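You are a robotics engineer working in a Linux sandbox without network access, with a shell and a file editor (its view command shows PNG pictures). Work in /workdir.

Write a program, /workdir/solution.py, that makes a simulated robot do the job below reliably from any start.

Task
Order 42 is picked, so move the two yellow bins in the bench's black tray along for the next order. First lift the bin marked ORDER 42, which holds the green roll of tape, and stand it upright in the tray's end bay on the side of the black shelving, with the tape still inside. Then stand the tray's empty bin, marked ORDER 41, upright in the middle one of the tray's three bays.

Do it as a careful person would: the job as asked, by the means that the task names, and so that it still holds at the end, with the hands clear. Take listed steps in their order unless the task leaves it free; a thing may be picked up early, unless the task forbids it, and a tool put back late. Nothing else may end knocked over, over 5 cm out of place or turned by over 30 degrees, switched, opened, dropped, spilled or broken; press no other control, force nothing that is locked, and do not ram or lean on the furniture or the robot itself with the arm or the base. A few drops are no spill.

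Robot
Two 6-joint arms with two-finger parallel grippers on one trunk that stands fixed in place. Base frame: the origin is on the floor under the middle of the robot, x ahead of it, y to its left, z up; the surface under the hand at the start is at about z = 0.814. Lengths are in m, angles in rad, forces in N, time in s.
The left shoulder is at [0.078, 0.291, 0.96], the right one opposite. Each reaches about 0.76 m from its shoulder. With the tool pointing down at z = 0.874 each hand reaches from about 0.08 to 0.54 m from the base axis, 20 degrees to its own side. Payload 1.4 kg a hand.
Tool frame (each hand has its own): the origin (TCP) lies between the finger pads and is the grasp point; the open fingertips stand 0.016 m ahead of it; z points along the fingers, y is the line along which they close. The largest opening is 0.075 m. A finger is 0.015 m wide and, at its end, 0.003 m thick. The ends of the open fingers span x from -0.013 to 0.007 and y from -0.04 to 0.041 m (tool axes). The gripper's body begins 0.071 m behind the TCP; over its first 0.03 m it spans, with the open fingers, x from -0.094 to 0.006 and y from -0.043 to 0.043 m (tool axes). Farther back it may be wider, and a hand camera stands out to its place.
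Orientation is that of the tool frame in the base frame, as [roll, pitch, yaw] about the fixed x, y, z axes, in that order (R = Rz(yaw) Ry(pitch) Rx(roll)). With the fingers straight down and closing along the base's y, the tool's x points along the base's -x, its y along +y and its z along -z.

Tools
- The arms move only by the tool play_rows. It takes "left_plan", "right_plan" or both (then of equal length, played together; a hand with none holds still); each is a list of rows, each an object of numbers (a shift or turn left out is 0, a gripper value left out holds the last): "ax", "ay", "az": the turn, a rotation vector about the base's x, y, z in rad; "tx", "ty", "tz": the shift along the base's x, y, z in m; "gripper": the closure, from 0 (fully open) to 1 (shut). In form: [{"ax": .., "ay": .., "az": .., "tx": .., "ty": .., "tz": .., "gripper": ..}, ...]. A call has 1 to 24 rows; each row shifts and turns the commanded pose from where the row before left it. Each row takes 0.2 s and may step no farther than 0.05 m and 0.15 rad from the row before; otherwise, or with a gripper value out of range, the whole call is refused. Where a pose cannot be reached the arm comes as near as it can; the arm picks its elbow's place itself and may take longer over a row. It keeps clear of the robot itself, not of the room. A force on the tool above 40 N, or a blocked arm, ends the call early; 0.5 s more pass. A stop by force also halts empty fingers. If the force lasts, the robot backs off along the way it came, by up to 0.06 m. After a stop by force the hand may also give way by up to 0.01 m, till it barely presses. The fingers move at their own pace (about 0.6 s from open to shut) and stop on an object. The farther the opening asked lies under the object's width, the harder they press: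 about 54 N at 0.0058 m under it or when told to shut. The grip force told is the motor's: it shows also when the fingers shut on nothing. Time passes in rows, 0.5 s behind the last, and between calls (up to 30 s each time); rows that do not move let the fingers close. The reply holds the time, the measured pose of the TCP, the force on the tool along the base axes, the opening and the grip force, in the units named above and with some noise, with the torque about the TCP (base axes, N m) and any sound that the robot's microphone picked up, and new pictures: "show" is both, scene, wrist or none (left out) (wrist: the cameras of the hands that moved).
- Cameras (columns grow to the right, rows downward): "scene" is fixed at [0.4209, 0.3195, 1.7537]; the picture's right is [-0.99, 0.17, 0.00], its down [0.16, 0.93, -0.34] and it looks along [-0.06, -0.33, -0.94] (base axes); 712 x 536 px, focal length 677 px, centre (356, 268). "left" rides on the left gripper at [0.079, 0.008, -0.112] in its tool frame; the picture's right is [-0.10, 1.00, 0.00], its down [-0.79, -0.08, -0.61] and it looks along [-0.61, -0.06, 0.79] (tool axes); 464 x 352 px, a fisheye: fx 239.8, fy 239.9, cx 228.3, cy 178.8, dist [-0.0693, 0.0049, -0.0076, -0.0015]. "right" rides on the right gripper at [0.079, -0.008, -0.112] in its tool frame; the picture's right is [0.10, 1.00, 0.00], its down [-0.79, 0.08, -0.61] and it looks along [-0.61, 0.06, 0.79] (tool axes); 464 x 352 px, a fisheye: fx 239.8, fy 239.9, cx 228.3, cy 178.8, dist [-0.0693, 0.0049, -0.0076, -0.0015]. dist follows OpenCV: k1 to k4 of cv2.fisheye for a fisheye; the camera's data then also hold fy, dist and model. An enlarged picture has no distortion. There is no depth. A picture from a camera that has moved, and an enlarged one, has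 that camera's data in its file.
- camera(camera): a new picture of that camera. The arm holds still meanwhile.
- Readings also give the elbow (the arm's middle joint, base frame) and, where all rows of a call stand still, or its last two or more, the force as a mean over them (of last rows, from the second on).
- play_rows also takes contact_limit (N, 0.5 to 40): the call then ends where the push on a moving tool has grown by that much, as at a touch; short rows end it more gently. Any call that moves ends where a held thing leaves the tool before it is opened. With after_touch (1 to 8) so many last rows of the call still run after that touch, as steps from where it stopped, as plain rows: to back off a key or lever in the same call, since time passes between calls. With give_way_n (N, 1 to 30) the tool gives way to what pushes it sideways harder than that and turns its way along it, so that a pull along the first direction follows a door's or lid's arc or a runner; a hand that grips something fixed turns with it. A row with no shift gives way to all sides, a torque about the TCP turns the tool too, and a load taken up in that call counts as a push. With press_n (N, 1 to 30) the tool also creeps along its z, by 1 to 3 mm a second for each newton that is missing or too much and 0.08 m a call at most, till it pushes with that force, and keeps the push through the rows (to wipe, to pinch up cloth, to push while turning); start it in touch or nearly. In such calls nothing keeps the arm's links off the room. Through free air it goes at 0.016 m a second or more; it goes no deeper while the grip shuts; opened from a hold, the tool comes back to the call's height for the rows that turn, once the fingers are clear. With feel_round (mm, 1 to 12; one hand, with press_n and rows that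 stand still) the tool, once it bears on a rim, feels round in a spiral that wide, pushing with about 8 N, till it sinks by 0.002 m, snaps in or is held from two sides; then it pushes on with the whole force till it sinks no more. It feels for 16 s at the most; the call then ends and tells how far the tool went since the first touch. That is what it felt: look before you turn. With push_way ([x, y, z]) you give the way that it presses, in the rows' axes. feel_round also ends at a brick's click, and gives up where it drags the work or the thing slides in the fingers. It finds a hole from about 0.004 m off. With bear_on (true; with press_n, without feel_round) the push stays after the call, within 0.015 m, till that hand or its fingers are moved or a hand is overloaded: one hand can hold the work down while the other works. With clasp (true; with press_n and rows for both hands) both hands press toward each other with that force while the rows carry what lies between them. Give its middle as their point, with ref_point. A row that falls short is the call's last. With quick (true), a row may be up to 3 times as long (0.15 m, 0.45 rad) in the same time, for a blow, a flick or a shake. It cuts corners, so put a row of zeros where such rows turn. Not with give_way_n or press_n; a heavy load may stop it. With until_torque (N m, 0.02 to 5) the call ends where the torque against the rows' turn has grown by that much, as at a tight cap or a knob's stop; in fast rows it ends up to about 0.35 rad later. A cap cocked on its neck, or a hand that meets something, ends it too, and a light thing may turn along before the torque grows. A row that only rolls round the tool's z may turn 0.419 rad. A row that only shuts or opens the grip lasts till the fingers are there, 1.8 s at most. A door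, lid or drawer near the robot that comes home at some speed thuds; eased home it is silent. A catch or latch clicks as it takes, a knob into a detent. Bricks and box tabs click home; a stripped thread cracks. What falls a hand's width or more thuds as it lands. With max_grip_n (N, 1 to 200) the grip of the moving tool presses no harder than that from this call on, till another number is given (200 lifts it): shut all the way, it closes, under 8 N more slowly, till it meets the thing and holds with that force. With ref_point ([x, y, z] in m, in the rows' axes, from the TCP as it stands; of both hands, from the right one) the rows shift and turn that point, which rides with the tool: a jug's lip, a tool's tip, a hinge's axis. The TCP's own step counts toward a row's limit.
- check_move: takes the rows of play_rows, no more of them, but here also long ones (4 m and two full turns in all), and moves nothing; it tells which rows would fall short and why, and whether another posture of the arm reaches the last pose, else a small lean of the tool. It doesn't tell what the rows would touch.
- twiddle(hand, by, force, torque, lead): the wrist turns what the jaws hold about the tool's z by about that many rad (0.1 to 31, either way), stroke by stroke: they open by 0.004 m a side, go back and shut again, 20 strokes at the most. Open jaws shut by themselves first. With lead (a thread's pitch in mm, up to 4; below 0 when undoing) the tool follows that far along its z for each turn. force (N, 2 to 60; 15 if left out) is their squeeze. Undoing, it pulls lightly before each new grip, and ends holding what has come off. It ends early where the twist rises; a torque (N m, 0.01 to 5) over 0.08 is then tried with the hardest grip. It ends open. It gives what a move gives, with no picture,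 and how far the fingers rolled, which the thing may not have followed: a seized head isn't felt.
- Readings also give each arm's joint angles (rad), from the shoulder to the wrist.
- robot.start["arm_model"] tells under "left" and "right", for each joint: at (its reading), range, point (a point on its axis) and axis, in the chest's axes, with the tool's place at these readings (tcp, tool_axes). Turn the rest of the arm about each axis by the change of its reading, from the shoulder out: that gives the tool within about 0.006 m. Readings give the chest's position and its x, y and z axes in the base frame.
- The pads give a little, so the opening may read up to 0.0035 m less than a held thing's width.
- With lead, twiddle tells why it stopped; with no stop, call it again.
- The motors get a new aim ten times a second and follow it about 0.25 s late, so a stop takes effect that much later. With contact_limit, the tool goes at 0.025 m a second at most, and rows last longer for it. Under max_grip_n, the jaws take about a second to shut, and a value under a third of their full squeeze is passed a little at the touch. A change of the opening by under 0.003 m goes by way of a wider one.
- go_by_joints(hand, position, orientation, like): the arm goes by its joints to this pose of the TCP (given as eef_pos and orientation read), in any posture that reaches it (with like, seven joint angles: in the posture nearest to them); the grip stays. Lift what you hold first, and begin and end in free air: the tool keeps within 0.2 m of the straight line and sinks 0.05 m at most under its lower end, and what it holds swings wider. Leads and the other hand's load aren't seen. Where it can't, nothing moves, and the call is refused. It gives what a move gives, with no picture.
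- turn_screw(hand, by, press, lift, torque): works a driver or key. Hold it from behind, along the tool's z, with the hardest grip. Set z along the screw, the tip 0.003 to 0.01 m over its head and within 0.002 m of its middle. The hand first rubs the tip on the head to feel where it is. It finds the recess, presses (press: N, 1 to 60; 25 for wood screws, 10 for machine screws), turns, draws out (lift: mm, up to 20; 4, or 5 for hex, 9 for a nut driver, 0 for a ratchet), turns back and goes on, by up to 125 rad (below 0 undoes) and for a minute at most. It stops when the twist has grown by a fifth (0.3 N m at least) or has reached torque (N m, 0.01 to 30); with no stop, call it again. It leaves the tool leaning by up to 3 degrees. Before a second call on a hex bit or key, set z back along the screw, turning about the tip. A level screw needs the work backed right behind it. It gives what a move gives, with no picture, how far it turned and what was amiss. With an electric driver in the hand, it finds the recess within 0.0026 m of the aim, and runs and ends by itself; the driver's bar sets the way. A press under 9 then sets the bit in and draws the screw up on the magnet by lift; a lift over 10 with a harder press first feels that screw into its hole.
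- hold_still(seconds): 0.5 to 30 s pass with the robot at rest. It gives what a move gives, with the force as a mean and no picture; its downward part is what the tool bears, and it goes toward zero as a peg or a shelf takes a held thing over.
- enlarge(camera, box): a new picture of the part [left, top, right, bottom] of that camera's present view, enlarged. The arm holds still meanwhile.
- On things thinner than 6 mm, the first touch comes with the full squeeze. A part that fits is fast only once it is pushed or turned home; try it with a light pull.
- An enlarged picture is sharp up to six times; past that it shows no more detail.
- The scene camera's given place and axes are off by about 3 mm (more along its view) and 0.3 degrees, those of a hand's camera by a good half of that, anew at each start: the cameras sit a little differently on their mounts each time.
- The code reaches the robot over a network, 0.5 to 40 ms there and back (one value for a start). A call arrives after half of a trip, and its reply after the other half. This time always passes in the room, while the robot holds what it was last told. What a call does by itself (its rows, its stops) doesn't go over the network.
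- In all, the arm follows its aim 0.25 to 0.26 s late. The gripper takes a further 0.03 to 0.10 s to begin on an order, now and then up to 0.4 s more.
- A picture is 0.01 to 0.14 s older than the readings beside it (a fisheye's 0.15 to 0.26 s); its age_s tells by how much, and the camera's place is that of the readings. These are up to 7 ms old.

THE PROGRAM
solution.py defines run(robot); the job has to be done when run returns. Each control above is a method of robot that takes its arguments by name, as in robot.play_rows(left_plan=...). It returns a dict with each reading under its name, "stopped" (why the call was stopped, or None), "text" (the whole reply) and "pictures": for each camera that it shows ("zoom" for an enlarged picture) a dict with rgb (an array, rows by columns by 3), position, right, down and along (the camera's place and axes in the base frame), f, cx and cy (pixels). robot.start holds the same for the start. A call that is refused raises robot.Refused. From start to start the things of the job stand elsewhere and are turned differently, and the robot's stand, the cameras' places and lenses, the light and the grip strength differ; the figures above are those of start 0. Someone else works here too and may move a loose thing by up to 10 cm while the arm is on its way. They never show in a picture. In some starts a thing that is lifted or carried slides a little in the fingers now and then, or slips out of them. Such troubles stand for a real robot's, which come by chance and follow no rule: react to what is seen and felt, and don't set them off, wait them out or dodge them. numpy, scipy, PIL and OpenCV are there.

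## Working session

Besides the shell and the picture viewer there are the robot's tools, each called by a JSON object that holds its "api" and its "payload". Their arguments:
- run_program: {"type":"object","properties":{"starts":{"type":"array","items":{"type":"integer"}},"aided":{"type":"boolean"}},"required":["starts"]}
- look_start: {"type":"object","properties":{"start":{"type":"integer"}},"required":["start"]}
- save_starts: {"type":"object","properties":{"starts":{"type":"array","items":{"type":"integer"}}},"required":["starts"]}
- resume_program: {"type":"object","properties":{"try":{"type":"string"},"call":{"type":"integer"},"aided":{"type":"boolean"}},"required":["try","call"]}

Start 0 reads:
time: 0.0
left_eef_pos: [0.2896, 0.1675, 1.0151]
left_orientation: [3.136, 0.005, 3.138]
left_force: [0.5, -0.2, -0.1]
left_wrist_torque: [0.0, 0.01, 0.02]
left_finger_gap: 0.0753
left_grasp_force: 0.2
left_joint angles: [0.454, 0.127, 0.0, 1.55, 1.463, 1.576, 0.452]
left_elbow: [0.1082, 0.2768, 1.2239]
right_eef_pos: [0.2601, -0.0857, 1.0148]
right_orientation: [-3.138, 0.005, -3.14]
right_force: [0.0, -1.1, 0.1]
right_wrist_torque: [0.01, -0.01, 0.02]
right_finger_gap: 0.075
right_grasp_force: 0.0
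right_joint angles: [0.724, 0.211, 0.0, 1.452, 1.478, 1.578, 0.723]
right_elbow: [0.1153, -0.2488, 1.2168]
chest position: [-0.0001, 0.0, 0.96]
chest axes: [[1.0, -0.0002, 0.0], [0.0002, 1.0, 0.0], [0.0, 0.0, 1.0]]
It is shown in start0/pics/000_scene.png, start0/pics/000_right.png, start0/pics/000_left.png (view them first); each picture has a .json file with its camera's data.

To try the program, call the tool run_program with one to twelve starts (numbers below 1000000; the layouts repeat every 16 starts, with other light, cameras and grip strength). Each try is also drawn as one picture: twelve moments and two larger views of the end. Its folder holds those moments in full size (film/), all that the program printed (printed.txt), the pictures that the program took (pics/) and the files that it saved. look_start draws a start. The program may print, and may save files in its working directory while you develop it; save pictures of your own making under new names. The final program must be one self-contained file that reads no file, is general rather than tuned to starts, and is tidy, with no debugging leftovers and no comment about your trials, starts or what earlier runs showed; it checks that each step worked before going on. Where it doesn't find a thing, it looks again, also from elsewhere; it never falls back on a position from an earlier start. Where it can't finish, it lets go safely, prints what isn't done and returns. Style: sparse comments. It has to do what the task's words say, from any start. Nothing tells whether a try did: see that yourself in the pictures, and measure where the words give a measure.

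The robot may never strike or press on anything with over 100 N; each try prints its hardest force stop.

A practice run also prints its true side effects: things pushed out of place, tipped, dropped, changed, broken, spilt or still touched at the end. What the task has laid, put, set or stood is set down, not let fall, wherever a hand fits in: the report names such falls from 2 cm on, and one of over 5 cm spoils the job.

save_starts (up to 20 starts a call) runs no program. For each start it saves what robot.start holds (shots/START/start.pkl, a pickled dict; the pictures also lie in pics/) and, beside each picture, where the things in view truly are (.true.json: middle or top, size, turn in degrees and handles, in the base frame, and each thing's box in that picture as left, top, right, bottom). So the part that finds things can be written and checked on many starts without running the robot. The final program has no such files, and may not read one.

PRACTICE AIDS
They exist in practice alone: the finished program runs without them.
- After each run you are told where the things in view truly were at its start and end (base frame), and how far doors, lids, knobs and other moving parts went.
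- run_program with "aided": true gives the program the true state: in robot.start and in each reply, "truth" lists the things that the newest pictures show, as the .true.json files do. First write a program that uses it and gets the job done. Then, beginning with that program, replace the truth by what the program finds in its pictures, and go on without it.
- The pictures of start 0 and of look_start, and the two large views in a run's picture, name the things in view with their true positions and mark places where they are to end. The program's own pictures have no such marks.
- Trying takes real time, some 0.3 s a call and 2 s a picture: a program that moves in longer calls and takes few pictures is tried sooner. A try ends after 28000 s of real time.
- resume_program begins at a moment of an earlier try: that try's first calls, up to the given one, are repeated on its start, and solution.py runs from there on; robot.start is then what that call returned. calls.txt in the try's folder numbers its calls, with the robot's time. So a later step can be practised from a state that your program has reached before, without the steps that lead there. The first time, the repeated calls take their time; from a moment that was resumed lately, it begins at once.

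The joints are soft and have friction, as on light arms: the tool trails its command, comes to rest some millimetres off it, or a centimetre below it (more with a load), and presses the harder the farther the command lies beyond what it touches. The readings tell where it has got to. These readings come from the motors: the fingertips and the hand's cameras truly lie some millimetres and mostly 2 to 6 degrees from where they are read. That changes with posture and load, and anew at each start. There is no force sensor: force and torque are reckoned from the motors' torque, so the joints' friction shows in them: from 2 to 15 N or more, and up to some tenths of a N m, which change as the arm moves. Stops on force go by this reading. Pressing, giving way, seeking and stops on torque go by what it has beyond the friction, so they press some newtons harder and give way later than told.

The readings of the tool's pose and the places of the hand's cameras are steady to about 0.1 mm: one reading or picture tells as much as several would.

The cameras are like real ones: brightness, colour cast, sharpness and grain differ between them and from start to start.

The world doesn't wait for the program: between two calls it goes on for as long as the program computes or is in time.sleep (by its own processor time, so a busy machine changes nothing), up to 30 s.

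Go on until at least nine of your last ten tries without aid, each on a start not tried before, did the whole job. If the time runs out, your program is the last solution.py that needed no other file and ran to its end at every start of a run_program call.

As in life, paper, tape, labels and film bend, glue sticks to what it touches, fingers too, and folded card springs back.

```bash
cd /workdir; ls -laR . | head -50; cat start0/pics/*.json; nproc; free -g; python3 -V; pip list 2>/dev/null | head -50
```

```text
.:
total 16
drwxr-xr-x  4 agent agent 4096 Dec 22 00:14 .
drwxr-xr-x 22 root  root  4096 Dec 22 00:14 ..
drwxr-xr-x  2 agent agent 4096 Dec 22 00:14 pics
drwxr-xr-x  3 agent agent 4096 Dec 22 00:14 start0

./pics:
total 8
drwxr-xr-x 2 agent agent 4096 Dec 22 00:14 .
drwxr-xr-x 4 agent agent 4096 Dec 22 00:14 ..

./start0:
total 12
drwxr-xr-x 3 agent agent 4096 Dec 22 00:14 .
drwxr-xr-x 4 agent agent 4096 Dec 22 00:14 ..
drwxr-xr-x 2 agent agent 4096 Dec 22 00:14 pics

./start0/pics:
total 960
drwxr-xr-x 2 agent agent   4096 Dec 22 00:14 .
drwxr-xr-x 3 agent agent   4096 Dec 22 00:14 ..
-rw-r--r-- 1 agent agent    275 Jan  1  1970 000_left.json
-rw-r--r-- 1 agent agent 222229 Jan  1  1970 000_left.png
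-rw-r--r-- 1 agent agent    276 Jan  1  1970 000_right.json
-rw-r--r-- 1 agent agent 224657 Jan  1  1970 000_right.png
-rw-r--r-- 1 agent agent    198 Jan  1  1970 000_scene.json
-rw-r--r-- 1 agent agent 508966 Jan  1  1970 000_scene.png
{"position": [0.2093, 0.1745, 1.1274], "right": [0.1001, 0.995, 0.005], "down": [0.7836, -0.0819, 0.6159], "along": [0.6133, -0.0578, -0.7878], "f": 239.8, "cx": 228.3, "cy": 178.8, "fy": 239.9, "dist": [-0.0693, 0.0049, -0.0076, -0.0015], "model": "fisheye", "age_s": 0.242}{"position": [0.1803, -0.0922, 1.1264], "right": [-0.1002, 0.995, -0.004], "down": [0.7832, 0.0814, 0.6165], "along": [0.6136, 0.0586, -0.7873], "f": 239.8, "cx": 228.3, "cy": 178.8, "fy": 239.9, "dist": [-0.0693, 0.0049, -0.0076, -0.0015], "model": "fisheye", "age_s": 0.232}{"position": [0.4209, 0.3195, 1.7537], "right": [-0.9851, 0.1719, 0.0], "down": [0.1618, 0.9272, -0.3377], "along": [-0.0581, -0.3327, -0.9412], "f": 676.8, "cx": 356.0, "cy": 268.0, "age_s": 0.107}2
               total        used        free      shared  buff/cache   available
Mem:               3           0           3           0           0           3
Swap:              0           0           0
Python 3.13.15
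```

View /workdir/start0/pics/000_scene.png

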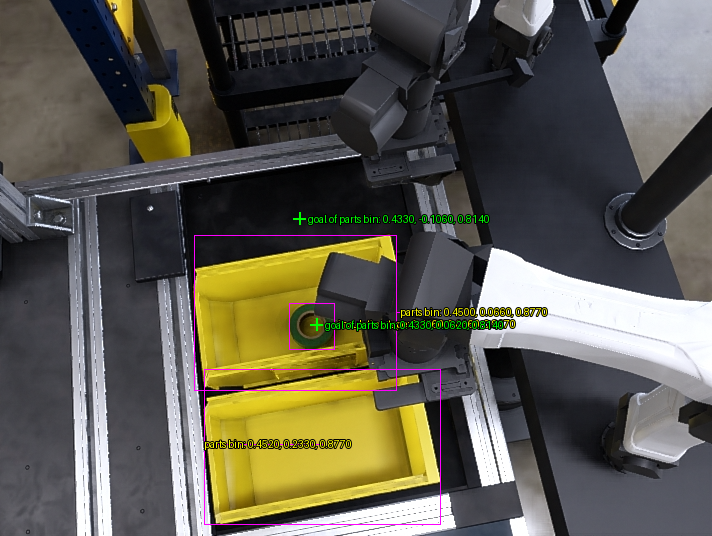

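View /workdir/start0/pics/000_right.png

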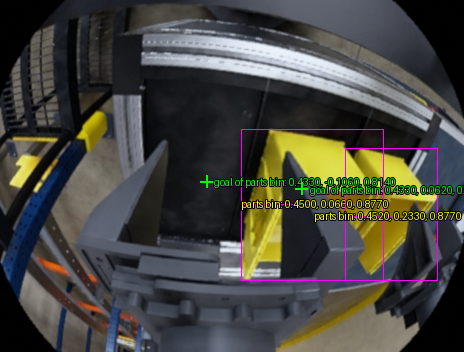

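View /workdir/start0/pics/000_left.png

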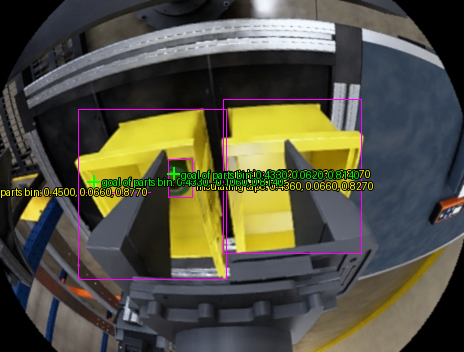

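{"api": "save_starts", "payload": {"starts": [0,1,2,3,4,5,6,7,8,9,10,11,12,13,14,15]}}

```text
shots/0: start.pkl, pics/000_scene.true.json, pics/000_right.true.json, pics/000_left.true.json
shots/1: start.pkl, pics/000_scene.true.json, pics/000_right.true.json, pics/000_left.true.json
shots/2: start.pkl, pics/000_scene.true.json, pics/000_right.true.json, pics/000_left.true.json
shots/3: start.pkl, pics/000_scene.true.json, pics/000_right.true.json, pics/000_left.true.json
shots/4: start.pkl, pics/000_scene.true.json, pics/000_right.true.json, pics/000_left.true.json
shots/5: start.pkl, pics/000_scene.true.json, pics/000_right.true.json, pics/000_left.true.json
shots/6: start.pkl, pics/000_scene.true.json, pics/000_right.true.json, pics/000_left.true.json
shots/7: start.pkl, pics/000_scene.true.json, pics/000_right.true.json, pics/000_left.true.json
shots/8: start.pkl, pics/000_scene.true.json, pics/000_right.true.json, pics/000_left.true.json
shots/9: start.pkl, pics/000_scene.true.json, pics/000_right.true.json, pics/000_left.true.json
shots/10: start.pkl, pics/000_scene.true.json, pics/000_right.true.json, pics/000_left.true.json
shots/11: start.pkl, pics/000_scene.true.json, pics/000_right.true.json, pics/000_left.true.json
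shots/12: start.pkl, pics/000_scene.true.json, pics/000_right.true.json, pics/000_left.true.json
shots/13: start.pkl, pics/000_scene.true.json, pics/000_right.true.json, pics/000_left.true.json
shots/14: start.pkl, pics/000_scene.true.json, pics/000_right.true.json, pics/000_left.true.json
shots/15: start.pkl, pics/000_scene.true.json, pics/000_right.true.json, pics/000_left.true.json
```

```bash
cd /workdir; ls shots/0 shots/0/pics; cat shots/0/pics/000_scene.true.json; echo; python3 -c "
import pickle
s=pickle.load(open('shots/0/start.pkl','rb'))
for k,v in s.items():
    if k=='pictures':
        for c,p in v.items():
            print(c,{a:(b if a!='rgb' else b.shape) for a,b in p.items()})
    else: print(k,':',v)
"; python3 -c "import cv2,scipy,numpy;print(cv2.__version__,scipy.__version__,numpy.__version__)"; python3 -c "import matplotlib"; python3 -c "import mujoco"
```

```text
shots/0:
pics
start.pkl

shots/0/pics:
000_left.json
000_left.png
000_left.true.json
000_right.json
000_right.png
000_right.true.json
000_scene.json
000_scene.png
000_scene.true.json
{"time_s": 0.0, "things": [{"name": "parts bin", "centre": [0.45, 0.066, 0.877], "size": [0.142, 0.269, 0.127], "yaw": -89.0, "tilt": 0, "foot_top_z": [0.814, 0.941], "box": [194, 235, 396, 390]}, {"name": "right tray bay", "top": [0.433, -0.106, 0.814], "size": [0.158, 0.326], "yaw": -90.0}, {"name": "parts bin", "centre": [0.452, 0.233, 0.877], "size": [0.142, 0.269, 0.127], "yaw": -90.0, "tilt": 0, "foot_top_z": [0.814, 0.941], "box": [204, 369, 440, 524]}, {"name": "middle tray bay", "top": [0.433, 0.062, 0.814], "size": [0.158, 0.326], "yaw": -90.0}, {"name": "insulating tape", "centre": [0.436, 0.066, 0.827], "size": [0.062, 0.062, 0.019], "yaw": -90.0, "tilt": 0, "foot_top_z": [0.818, 0.837], "box": [289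, 303, 334, 349]}]}
stopped : None
text : time: 0.0
left_eef_pos: [0.2896, 0.1675, 1.0151]
left_orientation: [3.136, 0.005, 3.138]
left_force: [0.5, -0.2, -0.1]
left_wrist_torque: [0.0, 0.01, 0.02]
left_finger_gap: 0.0753
left_grasp_force: 0.2
left_joint angles: [0.454, 0.127, 0.0, 1.55, 1.463, 1.576, 0.452]
left_elbow: [0.1082, 0.2768, 1.2239]
right_eef_pos: [0.2601, -0.0857, 1.0148]
right_orientation: [-3.138, 0.005, -3.14]
right_force: [0.0, -1.1, 0.1]
right_wrist_torque: [0.01, -0.01, 0.02]
right_finger_gap: 0.075
right_grasp_force: 0.0
right_joint angles: [0.724, 0.211, 0.0, 1.452, 1.478, 1.578, 0.723]
right_elbow: [0.1153, -0.2488, 1.2168]
chest position: [-0.0001, 0.0, 0.96]
chest axes: [[1.0, -0.0002, 0.0], [0.0002, 1.0, 0.0], [0.0, 0.0, 1.0]]
time : 0.0
left_eef_pos : [0.2896, 0.1675, 1.0151]
left_orientation : [3.136, 0.005, 3.138]
left_force : [0.5, -0.2, -0.1]
left_wrist_torque : [0.0, 0.01, 0.02]
left_finger_gap : 0.0753
left_grasp_force : 0.2
left_joint angles : [0.454, 0.127, 0.0, 1.55, 1.463, 1.576, 0.452]
left_elbow : [0.1082, 0.2768, 1.2239]
right_eef_pos : [0.2601, -0.0857, 1.0148]
right_orientation : [-3.138, 0.005, -3.14]
right_force : [0.0, -1.1, 0.1]
right_wrist_torque : [0.01, -0.01, 0.02]
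right_finger_gap : 0.075
right_grasp_force : 0.0
right_joint angles : [0.724, 0.211, 0.0, 1.452, 1.478, 1.578, 0.723]
right_elbow : [0.1153, -0.2488, 1.2168]
chest position : [-0.0001, 0.0, 0.96]
chest axes : [[1.0, -0.0002, 0.0], [0.0002, 1.0, 0.0], [0.0, 0.0, 1.0]]
scene {'position': array([0.4209, 0.3195, 1.7537]), 'right': array([-0.9851,  0.1719,  0.    ]), 'down': array([ 0.1618,  0.9272, -0.3377]), 'along': array([-0.0581, -0.3327, -0.9412]), 'f': 676.8, 'cx': 356.0, 'cy': 268.0, 'age_s': 0.107, 'rgb': (536, 712, 3)}
right {'position': array([ 0.1803, -0.0922,  1.1264]), 'right': array([-0.1002,  0.995 , -0.004 ]), 'down': array([0.7832, 0.0814, 0.6165]), 'along': array([ 0.6136,  0.0586, -0.7873]), 'f': 239.8, 'cx': 228.3, 'cy': 178.8, 'fy': 239.9, 'dist': array([-0.0693,  0.0049, -0.0076, -0.0015]), 'model': 'fisheye', 'age_s': 0.232, 'rgb': (352, 464, 3)}
left {'position': array([0.2093, 0.1745, 1.1274]), 'right': array([0.1001, 0.995 , 0.005 ]), 'down': array([ 0.7836, -0.0819,  0.6159]), 'along': array([ 0.6133, -0.0578, -0.7878]), 'f': 239.8, 'cx': 228.3, 'cy': 178.8, 'fy': 239.9, 'dist': array([-0.0693,  0.0049, -0.0076, -0.0015]), 'model': 'fisheye', 'age_s': 0.242, 'rgb': (352, 464, 3)}
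arm_model : {'left': {'at': [0.45448, 0.12758, 0.0, 1.54898, 1.46276, 1.57673, 0.45134], 'range': [[-2.58309, 3.01942], [-1.53589, 2.05949], [0.0, 0.0], [0.03491, 3.05433], [-1.53589, 1.53589], [0.03491, 3.10669], [-2.05949, 2.05949]], 'point': [[0.06, 0.3, -0.0409], [0.078, 0.2912, 0.0], [0.078, 0.2912, 0.0], [0.1081, 0.2764, 0.2619], [0.3327, 0.1667, 0.2956], [0.3684, 0.1493, 0.2217], [0.333, 0.1668, 0.1863]], 'axis': [[0.0, 0.0, -1.0], [0.4391, 0.8985, 0.0], [0.0, 0.0, 0.0], [0.4391, 0.8985, 0.0], [0.4391, 0.8985, 0.0], [0.8985, -0.4391, 0.0021], [-0.0045, -0.0044, 1.0]], 'slides': [False, False, False, False, False, False, False], 'tcp': [0.2896, 0.1675, 0.0551], 'tool_axes': [[-1.0, 0.0031, -0.0045], [0.0031, 1.0, 0.0044], [0.0045, 0.0044, -1.0]]}, 'right': {'at': [0.72449, 0.21084, 0.0, 1.45194, 1.47742, 1.57708, 0.72204], 'range': [[-2.58309, 3.01942], [-1.53589, 2.05949], [0.0, 0.0], [0.03491, 3.05433], [-1.53589, 1.53589], [0.03491, 3.10669], [-2.05949, 2.05949]], 'point': [[0.06, -0.3, -0.0409], [0.075, -0.2867, 0.0], [0.075, -0.2867, 0.0], [0.1163, -0.2501, 0.2582], [0.3031, -0.0848, 0.2954], [0.3328, -0.0586, 0.2214], [0.3034, -0.0849, 0.1861]], 'axis': [[0.0, 0.0, 1.0], [-0.6628, 0.7488, 0.0], [0.0, 0.0, 0.0], [-0.6628, 0.7488, 0.0], [-0.6628, 0.7488, 0.0], [-0.7488, -0.6628, -0.0013], [0.0052, -0.0038, -1.0]], 'slides': [False, False, False, False, False, False, False], 'tcp': [0.2601, -0.0855, 0.0549], 'tool_axes': [[-1.0, -0.0025, -0.0052], [-0.0025, 1.0, -0.0039], [0.0052, -0.0038, -1.0]]}}
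4.12.0 1.16.1 2.3.5Traceback (most recent call last):
  File "<string>", line 1, in <module>
    import matplotlib
ModuleNotFoundError: No module named 'matplotlib'
```

```bash
cd /workdir; python3 -c "
import pickle,json,numpy as np,cv2
ims=[]
for i in range(16):
    s=pickle.load(open(f'shots/{i}/start.pkl','rb'))
    t=json.load(open(f'shots/{i}/pics/000_scene.true.json'))
    print(i,s['left_eef_pos'],s['right_eef_pos'],s['chest position'],s['pictures']['scene']['position'],s['pictures']['scene']['along'],s['pictures']['scene']['f'])
    for th in t['things']:
        print('    ',th['name'],th.get('centre',th.get('top')),th['size'],th['yaw'],th.get('foot_top_z'))
    ims.append(s['pictures']['scene']['rgb'][:,:,::-1])
for k in range(4):
    cv2.imwrite(f'm{k}.png',np.vstack([np.hstack(ims[4*k:4*k+2]),np.hstack(ims[4*k+2:4*k+4])]))
"
```

```text
0 [0.2896, 0.1675, 1.0151] [0.2601, -0.0857, 1.0148] [-0.0001, 0.0, 0.96] [0.4209 0.3195 1.7537] [-0.0581 -0.3327 -0.9412] 676.8
     parts bin [0.45, 0.066, 0.877] [0.142, 0.269, 0.127] -89.0 [0.814, 0.941]
     right tray bay [0.433, -0.106, 0.814] [0.158, 0.326] -90.0 None
     parts bin [0.452, 0.233, 0.877] [0.142, 0.269, 0.127] -90.0 [0.814, 0.941]
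     middle tray bay [0.433, 0.062, 0.814] [0.158, 0.326] -90.0 None
     insulating tape [0.436, 0.066, 0.827] [0.062, 0.062, 0.019] -90.0 [0.818, 0.837]
1 [0.2541, 0.099, 1.0154] [0.2977, -0.1464, 1.0149] [-0.0001, 0.0001, 0.9601] [ 0.4026 -0.0881  1.7862] [ 0.0929  0.1737 -0.9804] 736.3
     parts bin [0.525, 0.016, 0.877] [0.142, 0.269, 0.127] -89.0 [0.814, 0.941]
     right tray bay [0.483, -0.156, 0.814] [0.158, 0.326] -90.0 None
     parts bin [0.526, 0.183, 0.877] [0.142, 0.269, 0.127] -90.0 [0.814, 0.941]
     middle tray bay [0.483, 0.012, 0.814] [0.158, 0.326] -90.0 None
     insulating tape [0.511, 0.016, 0.827] [0.062, 0.062, 0.019] -90.0 [0.818, 0.837]
2 [0.3189, 0.2317, 1.0151] [0.3059, -0.298, 1.0147] [0.0, 0.0001, 0.96] [ 0.1167 -0.1754  1.7122] [ 0.2346  0.2374 -0.9427] 736.3
     parts bin [0.398, 0.066, 0.877] [0.142, 0.269, 0.127] -89.0 [0.814, 0.941]
     right tray bay [0.433, -0.106, 0.814] [0.158, 0.326] -90.0 None
     parts bin [0.399, 0.233, 0.877] [0.142, 0.269, 0.127] -90.0 [0.814, 0.941]
     middle tray bay [0.433, 0.063, 0.814] [0.158, 0.326] -90.0 None
     insulating tape [0.385, 0.066, 0.827] [0.062, 0.062, 0.019] -90.0 [0.818, 0.837]
3 [0.2567, 0.0913, 1.0151] [0.2607, -0.0824, 1.0153] [-0.0, -0.0, 0.9599] [0.7027 0.0178 1.757 ] [-3.356e-01  1.000e-04 -9.420e-01] 736.3
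     parts bin [0.508, 0.016, 0.877] [0.142, 0.269, 0.127] -89.0 [0.814, 0.941]
     right tray bay [0.483, -0.156, 0.814] [0.158, 0.326] -90.0 None
     parts bin [0.493, 0.189, 0.877] [0.142, 0.269, 0.127] -88.0 [0.814, 0.941]
     middle tray bay [0.483, 0.012, 0.814] [0.158, 0.326] -90.0 None
     insulating tape [0.494, 0.016, 0.827] [0.062, 0.062, 0.019] -90.0 [0.818, 0.837]
4 [0.3016, 0.1441, 1.0156] [0.265, -0.0616, 1.0157] [0.0001, -0.0001, 0.9601] [0.7324 0.1269 1.7402] [-0.3769 -0.0945 -0.9214] 736.3
     parts bin [0.487, 0.066, 0.877] [0.142, 0.269, 0.127] -89.0 [0.814, 0.941]
     right tray bay [0.483, -0.106, 0.814] [0.158, 0.326] -90.0 None
     parts bin [0.489, 0.233, 0.877] [0.142, 0.269, 0.127] -90.0 [0.814, 0.941]
     middle tray bay [0.483, 0.062, 0.814] [0.158, 0.326] -90.0 None
     insulating tape [0.473, 0.066, 0.827] [0.062, 0.062, 0.019] -90.0 [0.818, 0.837]
5 [0.2629, 0.0751, 1.0156] [0.2545, -0.101, 1.0153] [0.0001, 0.0001, 0.96] [ 0.5111 -0.2199  1.7846] [-0.0652  0.2015 -0.9773] 615.3
     parts bin [0.56, -0.034, 0.877] [0.142, 0.269, 0.127] -89.0 [0.814, 0.941]
     right tray bay [0.533, -0.206, 0.814] [0.158, 0.326] -90.0 None
     parts bin [0.562, 0.133, 0.877] [0.142, 0.269, 0.127] -90.0 [0.814, 0.941]
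     middle tray bay [0.533, -0.038, 0.814] [0.158, 0.326] -90.0 None
     insulating tape [0.547, -0.034, 0.827] [0.062, 0.062, 0.019] -90.0 [0.818, 0.837]
6 [0.2911, 0.1658, 1.0151] [0.2631, -0.0677, 1.0155] [-0.0001, 0.0002, 0.9597] [0.6216 0.0547 1.7736] [-0.2313  0.0174 -0.9727] 727.0
     parts bin [0.526, 0.066, 0.877] [0.142, 0.269, 0.127] -89.0 [0.814, 0.941]
     right tray bay [0.483, -0.106, 0.814] [0.158, 0.326] -90.0 None
     parts bin [0.527, 0.233, 0.877] [0.142, 0.269, 0.127] -90.0 [0.814, 0.941]
     middle tray bay [0.483, 0.062, 0.814] [0.158, 0.326] -90.0 None
     insulating tape [0.512, 0.066, 0.827] [0.062, 0.062, 0.019] -90.0 [0.818, 0.837]
7 [0.2624, 0.0708, 1.0167] [0.2977, -0.1495, 1.0153] [-0.0001, -0.0, 0.96] [0.6253 0.0741 1.7675] [-0.2257 -0.12   -0.9668] 736.3
     parts bin [0.508, -0.034, 0.877] [0.142, 0.269, 0.127] -89.0 [0.814, 0.941]
     right tray bay [0.483, -0.206, 0.814] [0.158, 0.326] -90.0 None
     parts bin [0.511, 0.133, 0.877] [0.142, 0.269, 0.127] -90.0 [0.814, 0.941]
     middle tray bay [0.483, -0.038, 0.814] [0.158, 0.326] -90.0 None
     insulating tape [0.495, -0.034, 0.827] [0.062, 0.062, 0.019] -90.0 [0.818, 0.837]
8 [0.2566, 0.0913, 1.016] [0.2518, -0.1045, 1.0156] [-0.0, -0.0, 0.9601] [ 0.4767 -0.0548  1.8054] [-0.0504  0.0902 -0.9947] 563.1
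     parts bin [0.505, 0.016, 0.877] [0.142, 0.269, 0.127] -89.0 [0.814, 0.941]
     right tray bay [0.533, -0.156, 0.814] [0.158, 0.326] -90.0 None
     parts bin [0.507, 0.183, 0.877] [0.142, 0.269, 0.127] -90.0 [0.814, 0.941]
     middle tray bay [0.533, 0.013, 0.814] [0.158, 0.326] -90.0 None
     insulating tape [0.492, 0.016, 0.827] [0.062, 0.062, 0.019] -90.0 [0.818, 0.837]
9 [0.288, 0.1671, 1.0157] [0.2508, -0.1062, 1.0157] [-0.0001, -0.0002, 0.9601] [ 0.5848 -0.253   1.7585] [-0.1798  0.2633 -0.9478] 544.8
     parts bin [0.497, 0.016, 0.877] [0.142, 0.269, 0.127] -89.0 [0.814, 0.941]
     right tray bay [0.533, -0.156, 0.814] [0.158, 0.326] -90.0 None
     parts bin [0.498, 0.183, 0.877] [0.142, 0.269, 0.127] -90.0 [0.814, 0.941]
     middle tray bay [0.533, 0.013, 0.814] [0.158, 0.326] -90.0 None
     insulating tape [0.484, 0.016, 0.827] [0.062, 0.062, 0.019] -90.0 [0.818, 0.837]
10 [0.3208, 0.2342, 1.0151] [0.258, -0.0918, 1.0154] [0.0, 0.0001, 0.9599] [ 0.4036 -0.0124  1.7918] [-0.0337  0.0601 -0.9976] 657.1
     parts bin [0.465, 0.066, 0.877] [0.142, 0.269, 0.127] -89.0 [0.814, 0.941]
     right tray bay [0.433, -0.106, 0.814] [0.158, 0.326] -90.0 None
     parts bin [0.467, 0.233, 0.877] [0.142, 0.269, 0.127] -90.0 [0.814, 0.941]
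     middle tray bay [0.433, 0.062, 0.814] [0.158, 0.326] -90.0 None
     insulating tape [0.451, 0.066, 0.827] [0.062, 0.062, 0.019] -90.0 [0.818, 0.837]
11 [0.2904, 0.1617, 1.0157] [0.2591, -0.0877, 1.0154] [0.0, 0.0001, 0.9602] [ 0.4491 -0.1934  1.7642] [ 0.025   0.3165 -0.9483] 708.6
     parts bin [0.536, 0.066, 0.877] [0.142, 0.269, 0.127] -89.0 [0.814, 0.941]
     right tray bay [0.533, -0.106, 0.814] [0.158, 0.326] -90.0 None
     parts bin [0.537, 0.233, 0.877] [0.142, 0.269, 0.127] -90.0 [0.814, 0.941]
     middle tray bay [0.533, 0.063, 0.814] [0.158, 0.326] -90.0 None
     insulating tape [0.523, 0.066, 0.827] [0.062, 0.062, 0.019] -90.0 [0.818, 0.837]
12 [0.2619, 0.0733, 1.0158] [0.297, -0.15, 1.0156] [-0.0002, 0.0, 0.9598] [0.4887 0.1115 1.7808] [-0.1153 -0.2055 -0.9718] 736.3
     parts bin [0.512, -0.034, 0.877] [0.142, 0.269, 0.127] -89.0 [0.814, 0.941]
     right tray bay [0.483, -0.206, 0.814] [0.158, 0.326] -90.0 None
     parts bin [0.514, 0.133, 0.877] [0.142, 0.269, 0.127] -90.0 [0.814, 0.941]
     middle tray bay [0.483, -0.038, 0.814] [0.158, 0.326] -90.0 None
     insulating tape [0.499, -0.034, 0.827] [0.062, 0.062, 0.019] -90.0 [0.818, 0.837]
13 [0.3235, 0.2265, 1.0151] [0.2634, -0.068, 1.0156] [-0.0001, 0.0, 0.96] [ 0.5974 -0.1029  1.7751] [-0.1588  0.1391 -0.9775] 596.4
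     parts bin [0.573, 0.066, 0.877] [0.142, 0.269, 0.127] -89.0 [0.814, 0.941]
     right tray bay [0.533, -0.106, 0.814] [0.158, 0.326] -90.0 None
     parts bin [0.574, 0.233, 0.877] [0.142, 0.269, 0.127] -90.0 [0.814, 0.941]
     middle tray bay [0.533, 0.062, 0.814] [0.158, 0.326] -90.0 None
     insulating tape [0.559, 0.066, 0.827] [0.062, 0.062, 0.019] -90.0 [0.818, 0.837]
14 [0.2982, 0.1475, 1.0159] [0.3019, -0.151, 1.0187] [0.0, 0.0001, 0.9601] [0.3215 0.2088 1.7699] [ 0.0361 -0.2073 -0.9776] 736.3
     parts bin [0.454, 0.016, 0.877] [0.142, 0.269, 0.127] -89.0 [0.814, 0.941]
     right tray bay [0.433, -0.156, 0.814] [0.158, 0.326] -90.0 None
     parts bin [0.455, 0.183, 0.877] [0.142, 0.269, 0.127] -90.0 [0.814, 0.941]
     insulating tape [0.44, 0.016, 0.827] [0.062, 0.062, 0.019] -90.0 [0.818, 0.837]
15 [0.255, 0.0962, 1.0155] [0.2534, -0.1032, 1.0153] [0.0002, 0.0001, 0.9599] [ 0.6866 -0.054   1.756 ] [-0.3078  0.0297 -0.951 ] 706.8
     parts bin [0.529, -0.034, 0.877] [0.142, 0.269, 0.127] -89.0 [0.814, 0.941]
     right tray bay [0.483, -0.206, 0.814] [0.158, 0.326] -90.0 None
     parts bin [0.531, 0.133, 0.877] [0.142, 0.269, 0.127] -90.0 [0.814, 0.941]
     middle tray bay [0.483, -0.038, 0.814] [0.158, 0.326] -90.0 None
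     insulating tape [0.516, -0.034, 0.827] [0.062, 0.062, 0.019] -90.0 [0.818, 0.837]
```

View /workdir/m0.png

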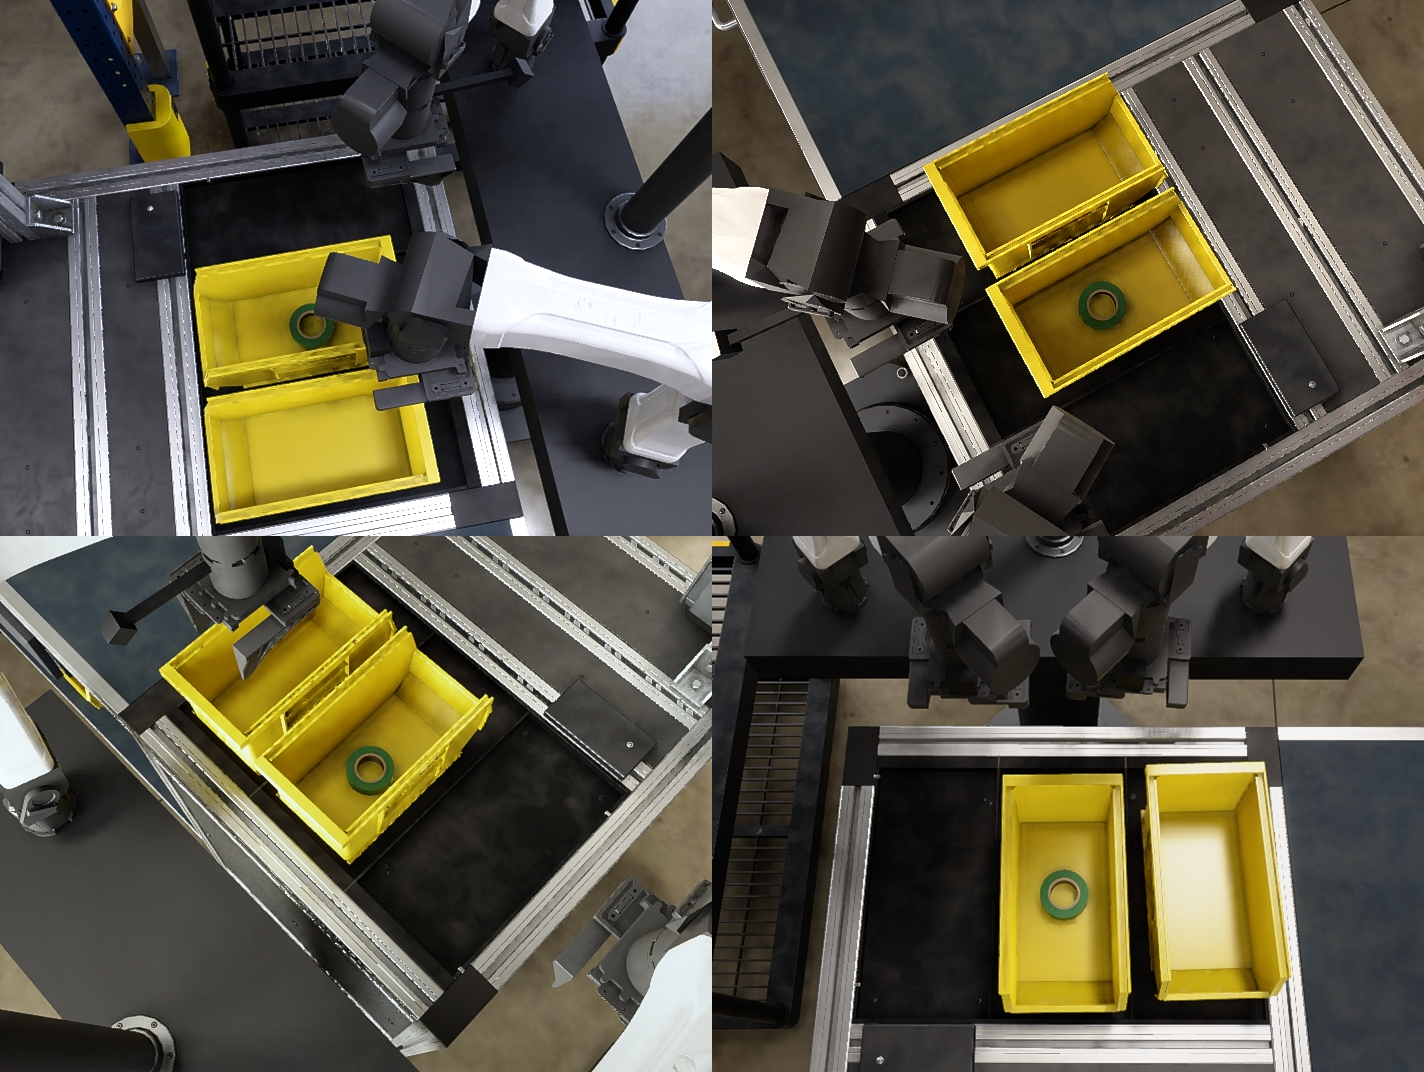

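View /workdir/m1.png

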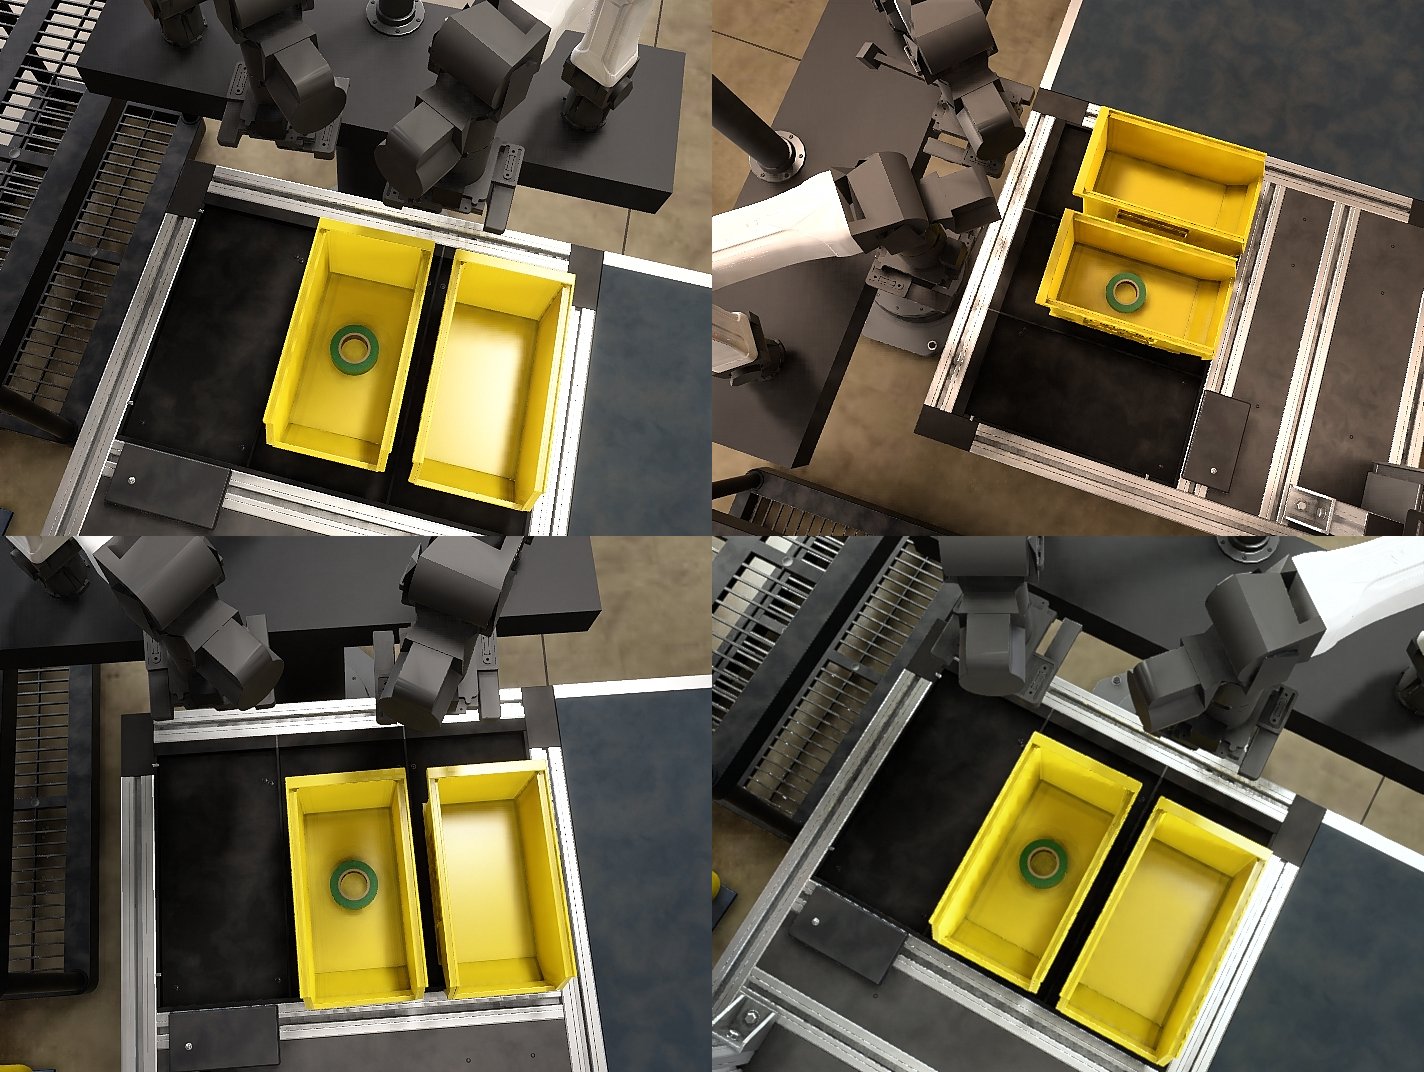

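View /workdir/m2.png

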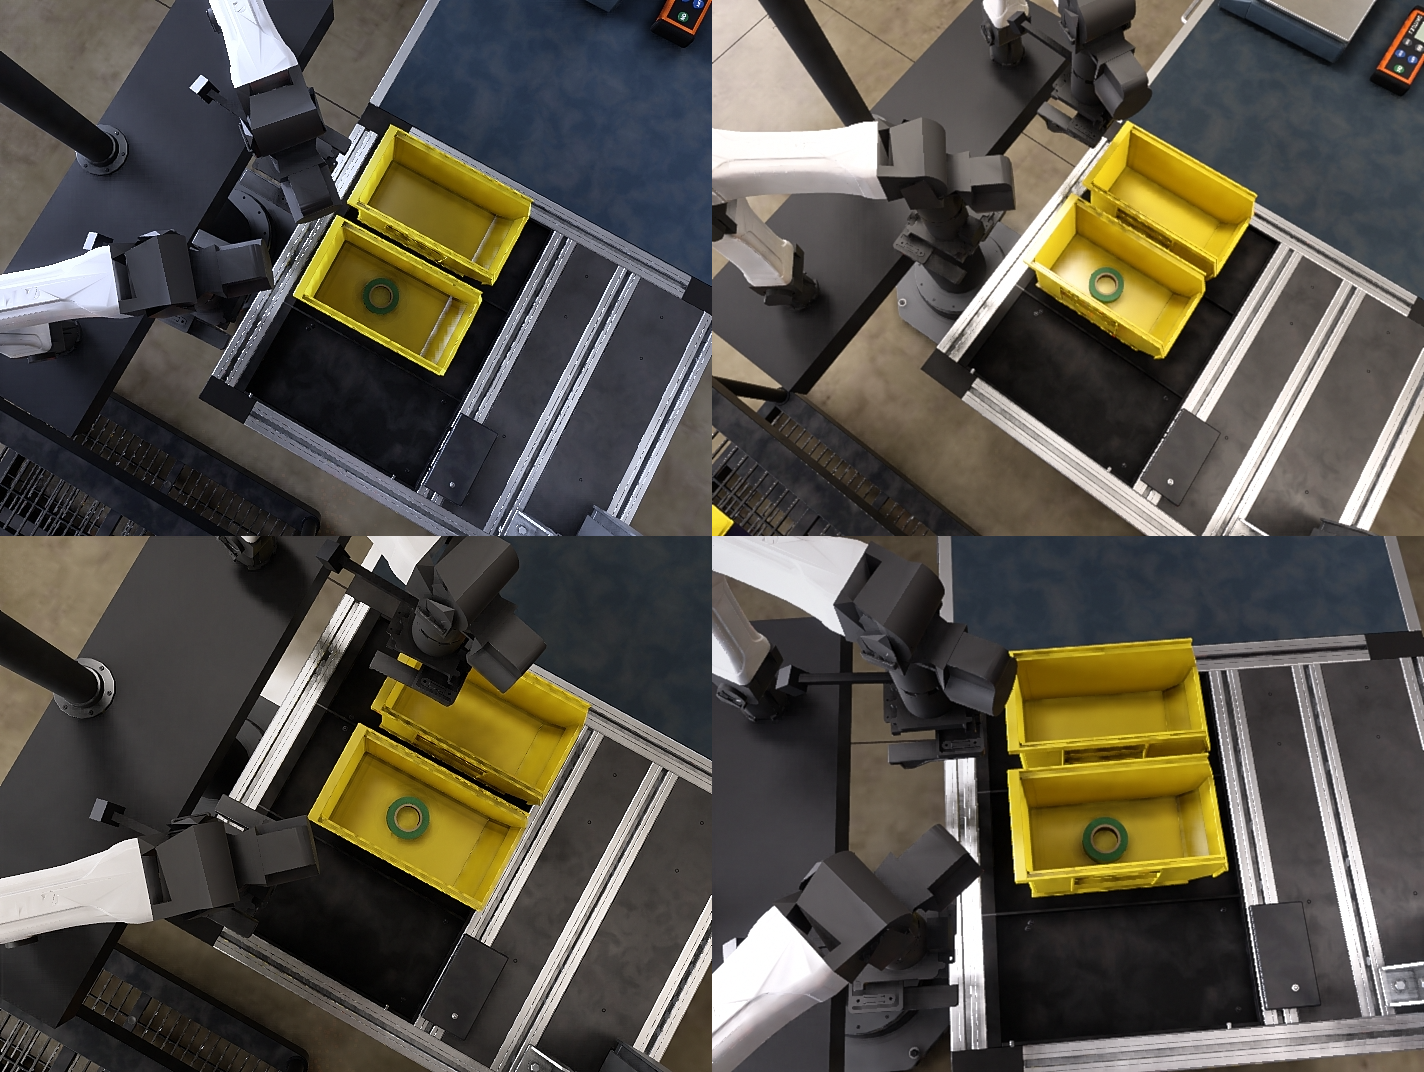

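View /workdir/m3.png

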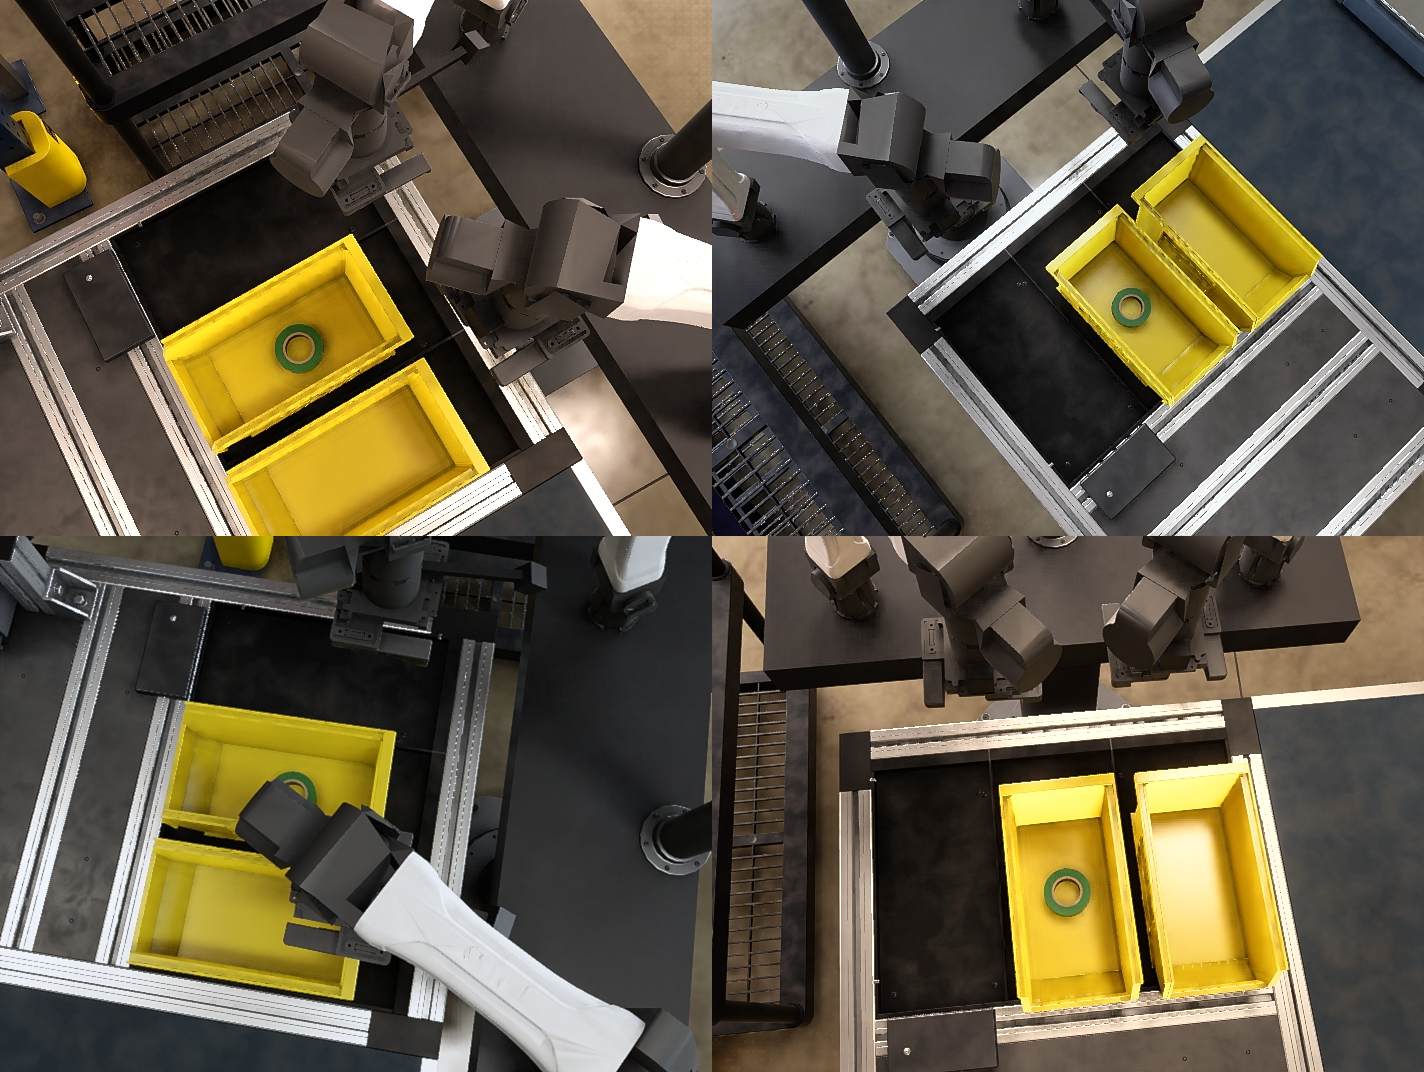

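```bash
cd /workdir; cat > solution.py <<'EOF'
import numpy as np, pickle
from scipy.spatial.transform import Rotation as Rot

def show(r,tag=''):
    print(tag,'t',r['time'],r['stopped'])
    for h in ('left','right'):
        if h+'_eef_pos' in r: print('   ',h,r[h+'_eef_pos'],r[h+'_orientation'],r[h+'_force'],r[h+'_finger_gap'])

def rows(d,a=(0,0,0),n=4,g=None):
    out=[]
    for i in range(n):
        r=dict(tx=d[0]/n,ty=d[1]/n,tz=d[2]/n,ax=a[0]/n,ay=a[1]/n,az=a[2]/n)
        if g is not None: r['gripper']=g
        out.append(r)
    return out

def run(robot):
    s=robot.start
    print(s.keys()); print(s.get('truth'))
    r=robot.enlarge(camera='scene',box=[270,200,600,490]); print(r.keys()); print(r['text']); print({k:v for k,v in r['pictures']['zoom'].items() if k!='rgb'}, r['pictures']['zoom']['rgb'].shape)
    r=robot.enlarge(camera='scene',box=[100,170,400,530])
    r=robot.enlarge(camera='scene',box=[390,210,490,290])
    r=robot.enlarge(camera='scene',box=[380,420,480,500])
    r=robot.play_rows(left_plan=rows((0,0,0)),right_plan=rows((0,0,0))); show(r,'zero'); print(r['text'])
    r=robot.play_rows(left_plan=rows((0,0,0)),right_plan=rows((0,0,0))); show(r,'zero')
    r=robot.play_rows(left_plan=rows((0,0.15,0.05),n=6),right_plan=rows((0.1,-0.12,0.0),n=6),show='both'); show(r,'move'); print(r['text'])
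    r=robot.play_rows(left_plan=rows((0,0,0)),right_plan=rows((0,0,0))); show(r,'zero')
    r=robot.play_rows(left_plan=rows((0,0,0)),right_plan=rows((0,0,0))); show(r,'zero')
    r=robot.play_rows(right_plan=rows((0.08,0.0,-0.02),(0,0,1.2),n=10),show='both'); show(r,'turn')
    r=robot.enlarge(camera='right',box=[100,50,400,300]);print({k:v for k,v in r['pictures']['zoom'].items() if k!='rgb'}, r['pictures']['zoom']['rgb'].shape)
    r=robot.check_move(right_plan=[dict(tx=0.3)]); print(r)
EOF
```

```text
(no output)
```

{"api": "run_program", "payload": {"starts": [3], "aided": true}}

```text
start 3: the program ran to its end; ended at 9 s after 12 calls; force stops 0; side effects: none; picture: runs/002_start3/film.png
truly, at the start (base frame, m): parts bin middle [0.508, 0.016, 0.877], turned -89.0 degrees; right tray bay top [0.483, -0.156, 0.814], turned -90.0 degrees; parts bin middle [0.493, 0.189, 0.877], turned -88.0 degrees; middle tray bay top [0.483, 0.012, 0.814], turned -90.0 degrees; insulating tape middle [0.494, 0.016, 0.827], turned -90.0 degrees
truly, at the end (base frame, m): parts bin middle [0.508, 0.016, 0.877], turned -89.0 degrees; right tray bay top [0.483, -0.156, 0.814], turned -90.0 degrees; parts bin middle [0.493, 0.189, 0.877], turned -88.0 degrees; middle tray bay top [0.483, 0.012, 0.814], turned -90.0 degrees; insulating tape middle [0.494, 0.016, 0.827], turned -90.0 degrees
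8, 1.224]
left hand out of reach, approached as far as the arm can: row 3 (row 3: joint 4 at its end (1 is at the shoulder); short by 0.009 m and 0.0 rad)
right_eef_pos: [0.3088, -0.143, 1.015]
right_orientation: [-3.138, 0.007, -3.14]
right_force: [-5.2, -2.0, -2.4]
right_wrist_torque: [0.0, -0.06, -0.05]
right_finger_gap: 0.0751
right_grasp_force: 0.1
right_joint angles: [0.496, 0.237, 0.0, 1.417, 1.482, 1.578, 0.494]
right_elbow: [0.1318, -0.2619, 1.2166]
left joints allow a turn about the tool's z of: [2.443, -1.222]
right joints allow a turn about the tool's z of: [1.571, -2.618]
chest position: [-0.0, -0.0, 0.9599]
chest axes: [[1.0, 0.0, 0.0], [0.0, 1.0, 0.0], [0.0, 0.0, 1.0]]
zero t 5.3 None
    left [0.2592, 0.1561, 1.0342] [-3.138, 0.002, 3.141] [2.9, -2.1, 1.2] 0.0751
    right [0.309, -0.143, 1.015] [-3.138, 0.007, -3.14] [-3.5, -1.0, -2.5] 0.0751
zero t 6.6 None
    left [0.2591, 0.1561, 1.0342] [-3.138, 0.002, 3.141] [2.8, -2.3, 1.4] 0.0751
    right [0.309, -0.143, 1.015] [-3.138, 0.007, 3.142] [-3.4, 0.1, -1.1] 0.0751
turn t 9.1 None
    left [0.2591, 0.1561, 1.0342] [-3.138, 0.002, 3.141] [1.8, -1.2, 1.6] 0.0751
    right [0.3901, -0.1456, 0.9968] [-3.135, 0.007, -1.951] [-4.6, -3.0, -1.5] 0.0751
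{'position': array([ 0.3667, -0.2234,  1.1085]), 'right': array([-0.9605,  0.2782, -0.0057]), 'down': array([0.2155, 0.7568, 0.6171]), 'along': array([ 0.176 ,  0.5916, -0.7869]), 'f': 250.1, 'cx': 178.9, 'cy': 240.9, 'age_s': 0.203} (464, 464, 3)
{'stopped': None, 'text': 'right hand would fall short: row 1 (row 1: joint 4 at its end (1 is at the shoulder); short by 0.287 m and 0.0 rad; no clear posture reaches the last pose from here)', 'right hand would fall short': 'row 1 (row 1: joint 4 at its end (1 is at the shoulder); short by 0.287 m and 0.0 rad; no clear posture reaches the last pose from here)', 'truth': [{'name': 'parts bin', 'centre': [0.508, 0.016, 0.877], 'size': [0.142, 0.269, 0.127], 'yaw': -89.0, 'tilt': 0, 'foot_top_z': [0.814, 0.941]}, {'name': 'right tray bay', 'top': [0.483, -0.156, 0.814], 'size': [0.158, 0.326], 'yaw': -90.0}, {'name': 'parts bin', 'centre': [0.493, 0.189, 0.877], 'size': [0.142, 0.269, 0.127], 'yaw': -88.0, 'tilt': 0, 'foot_top_z': [0.814, 0.941]}, {'name': 'middle tray bay', 'top': [0.483, 0.012, 0.814], 'size': [0.158, 0.326], 'yaw': -90.0}, {'name': 'insulating tape', 'centre': [0.494, 0.016, 0.827], 'size': [0.062, 0.062, 0.019], 'yaw': -90.0, 'tilt': 0, 'foot_top_z': [0.818, 0.837]}], 'pictures': {}}
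```

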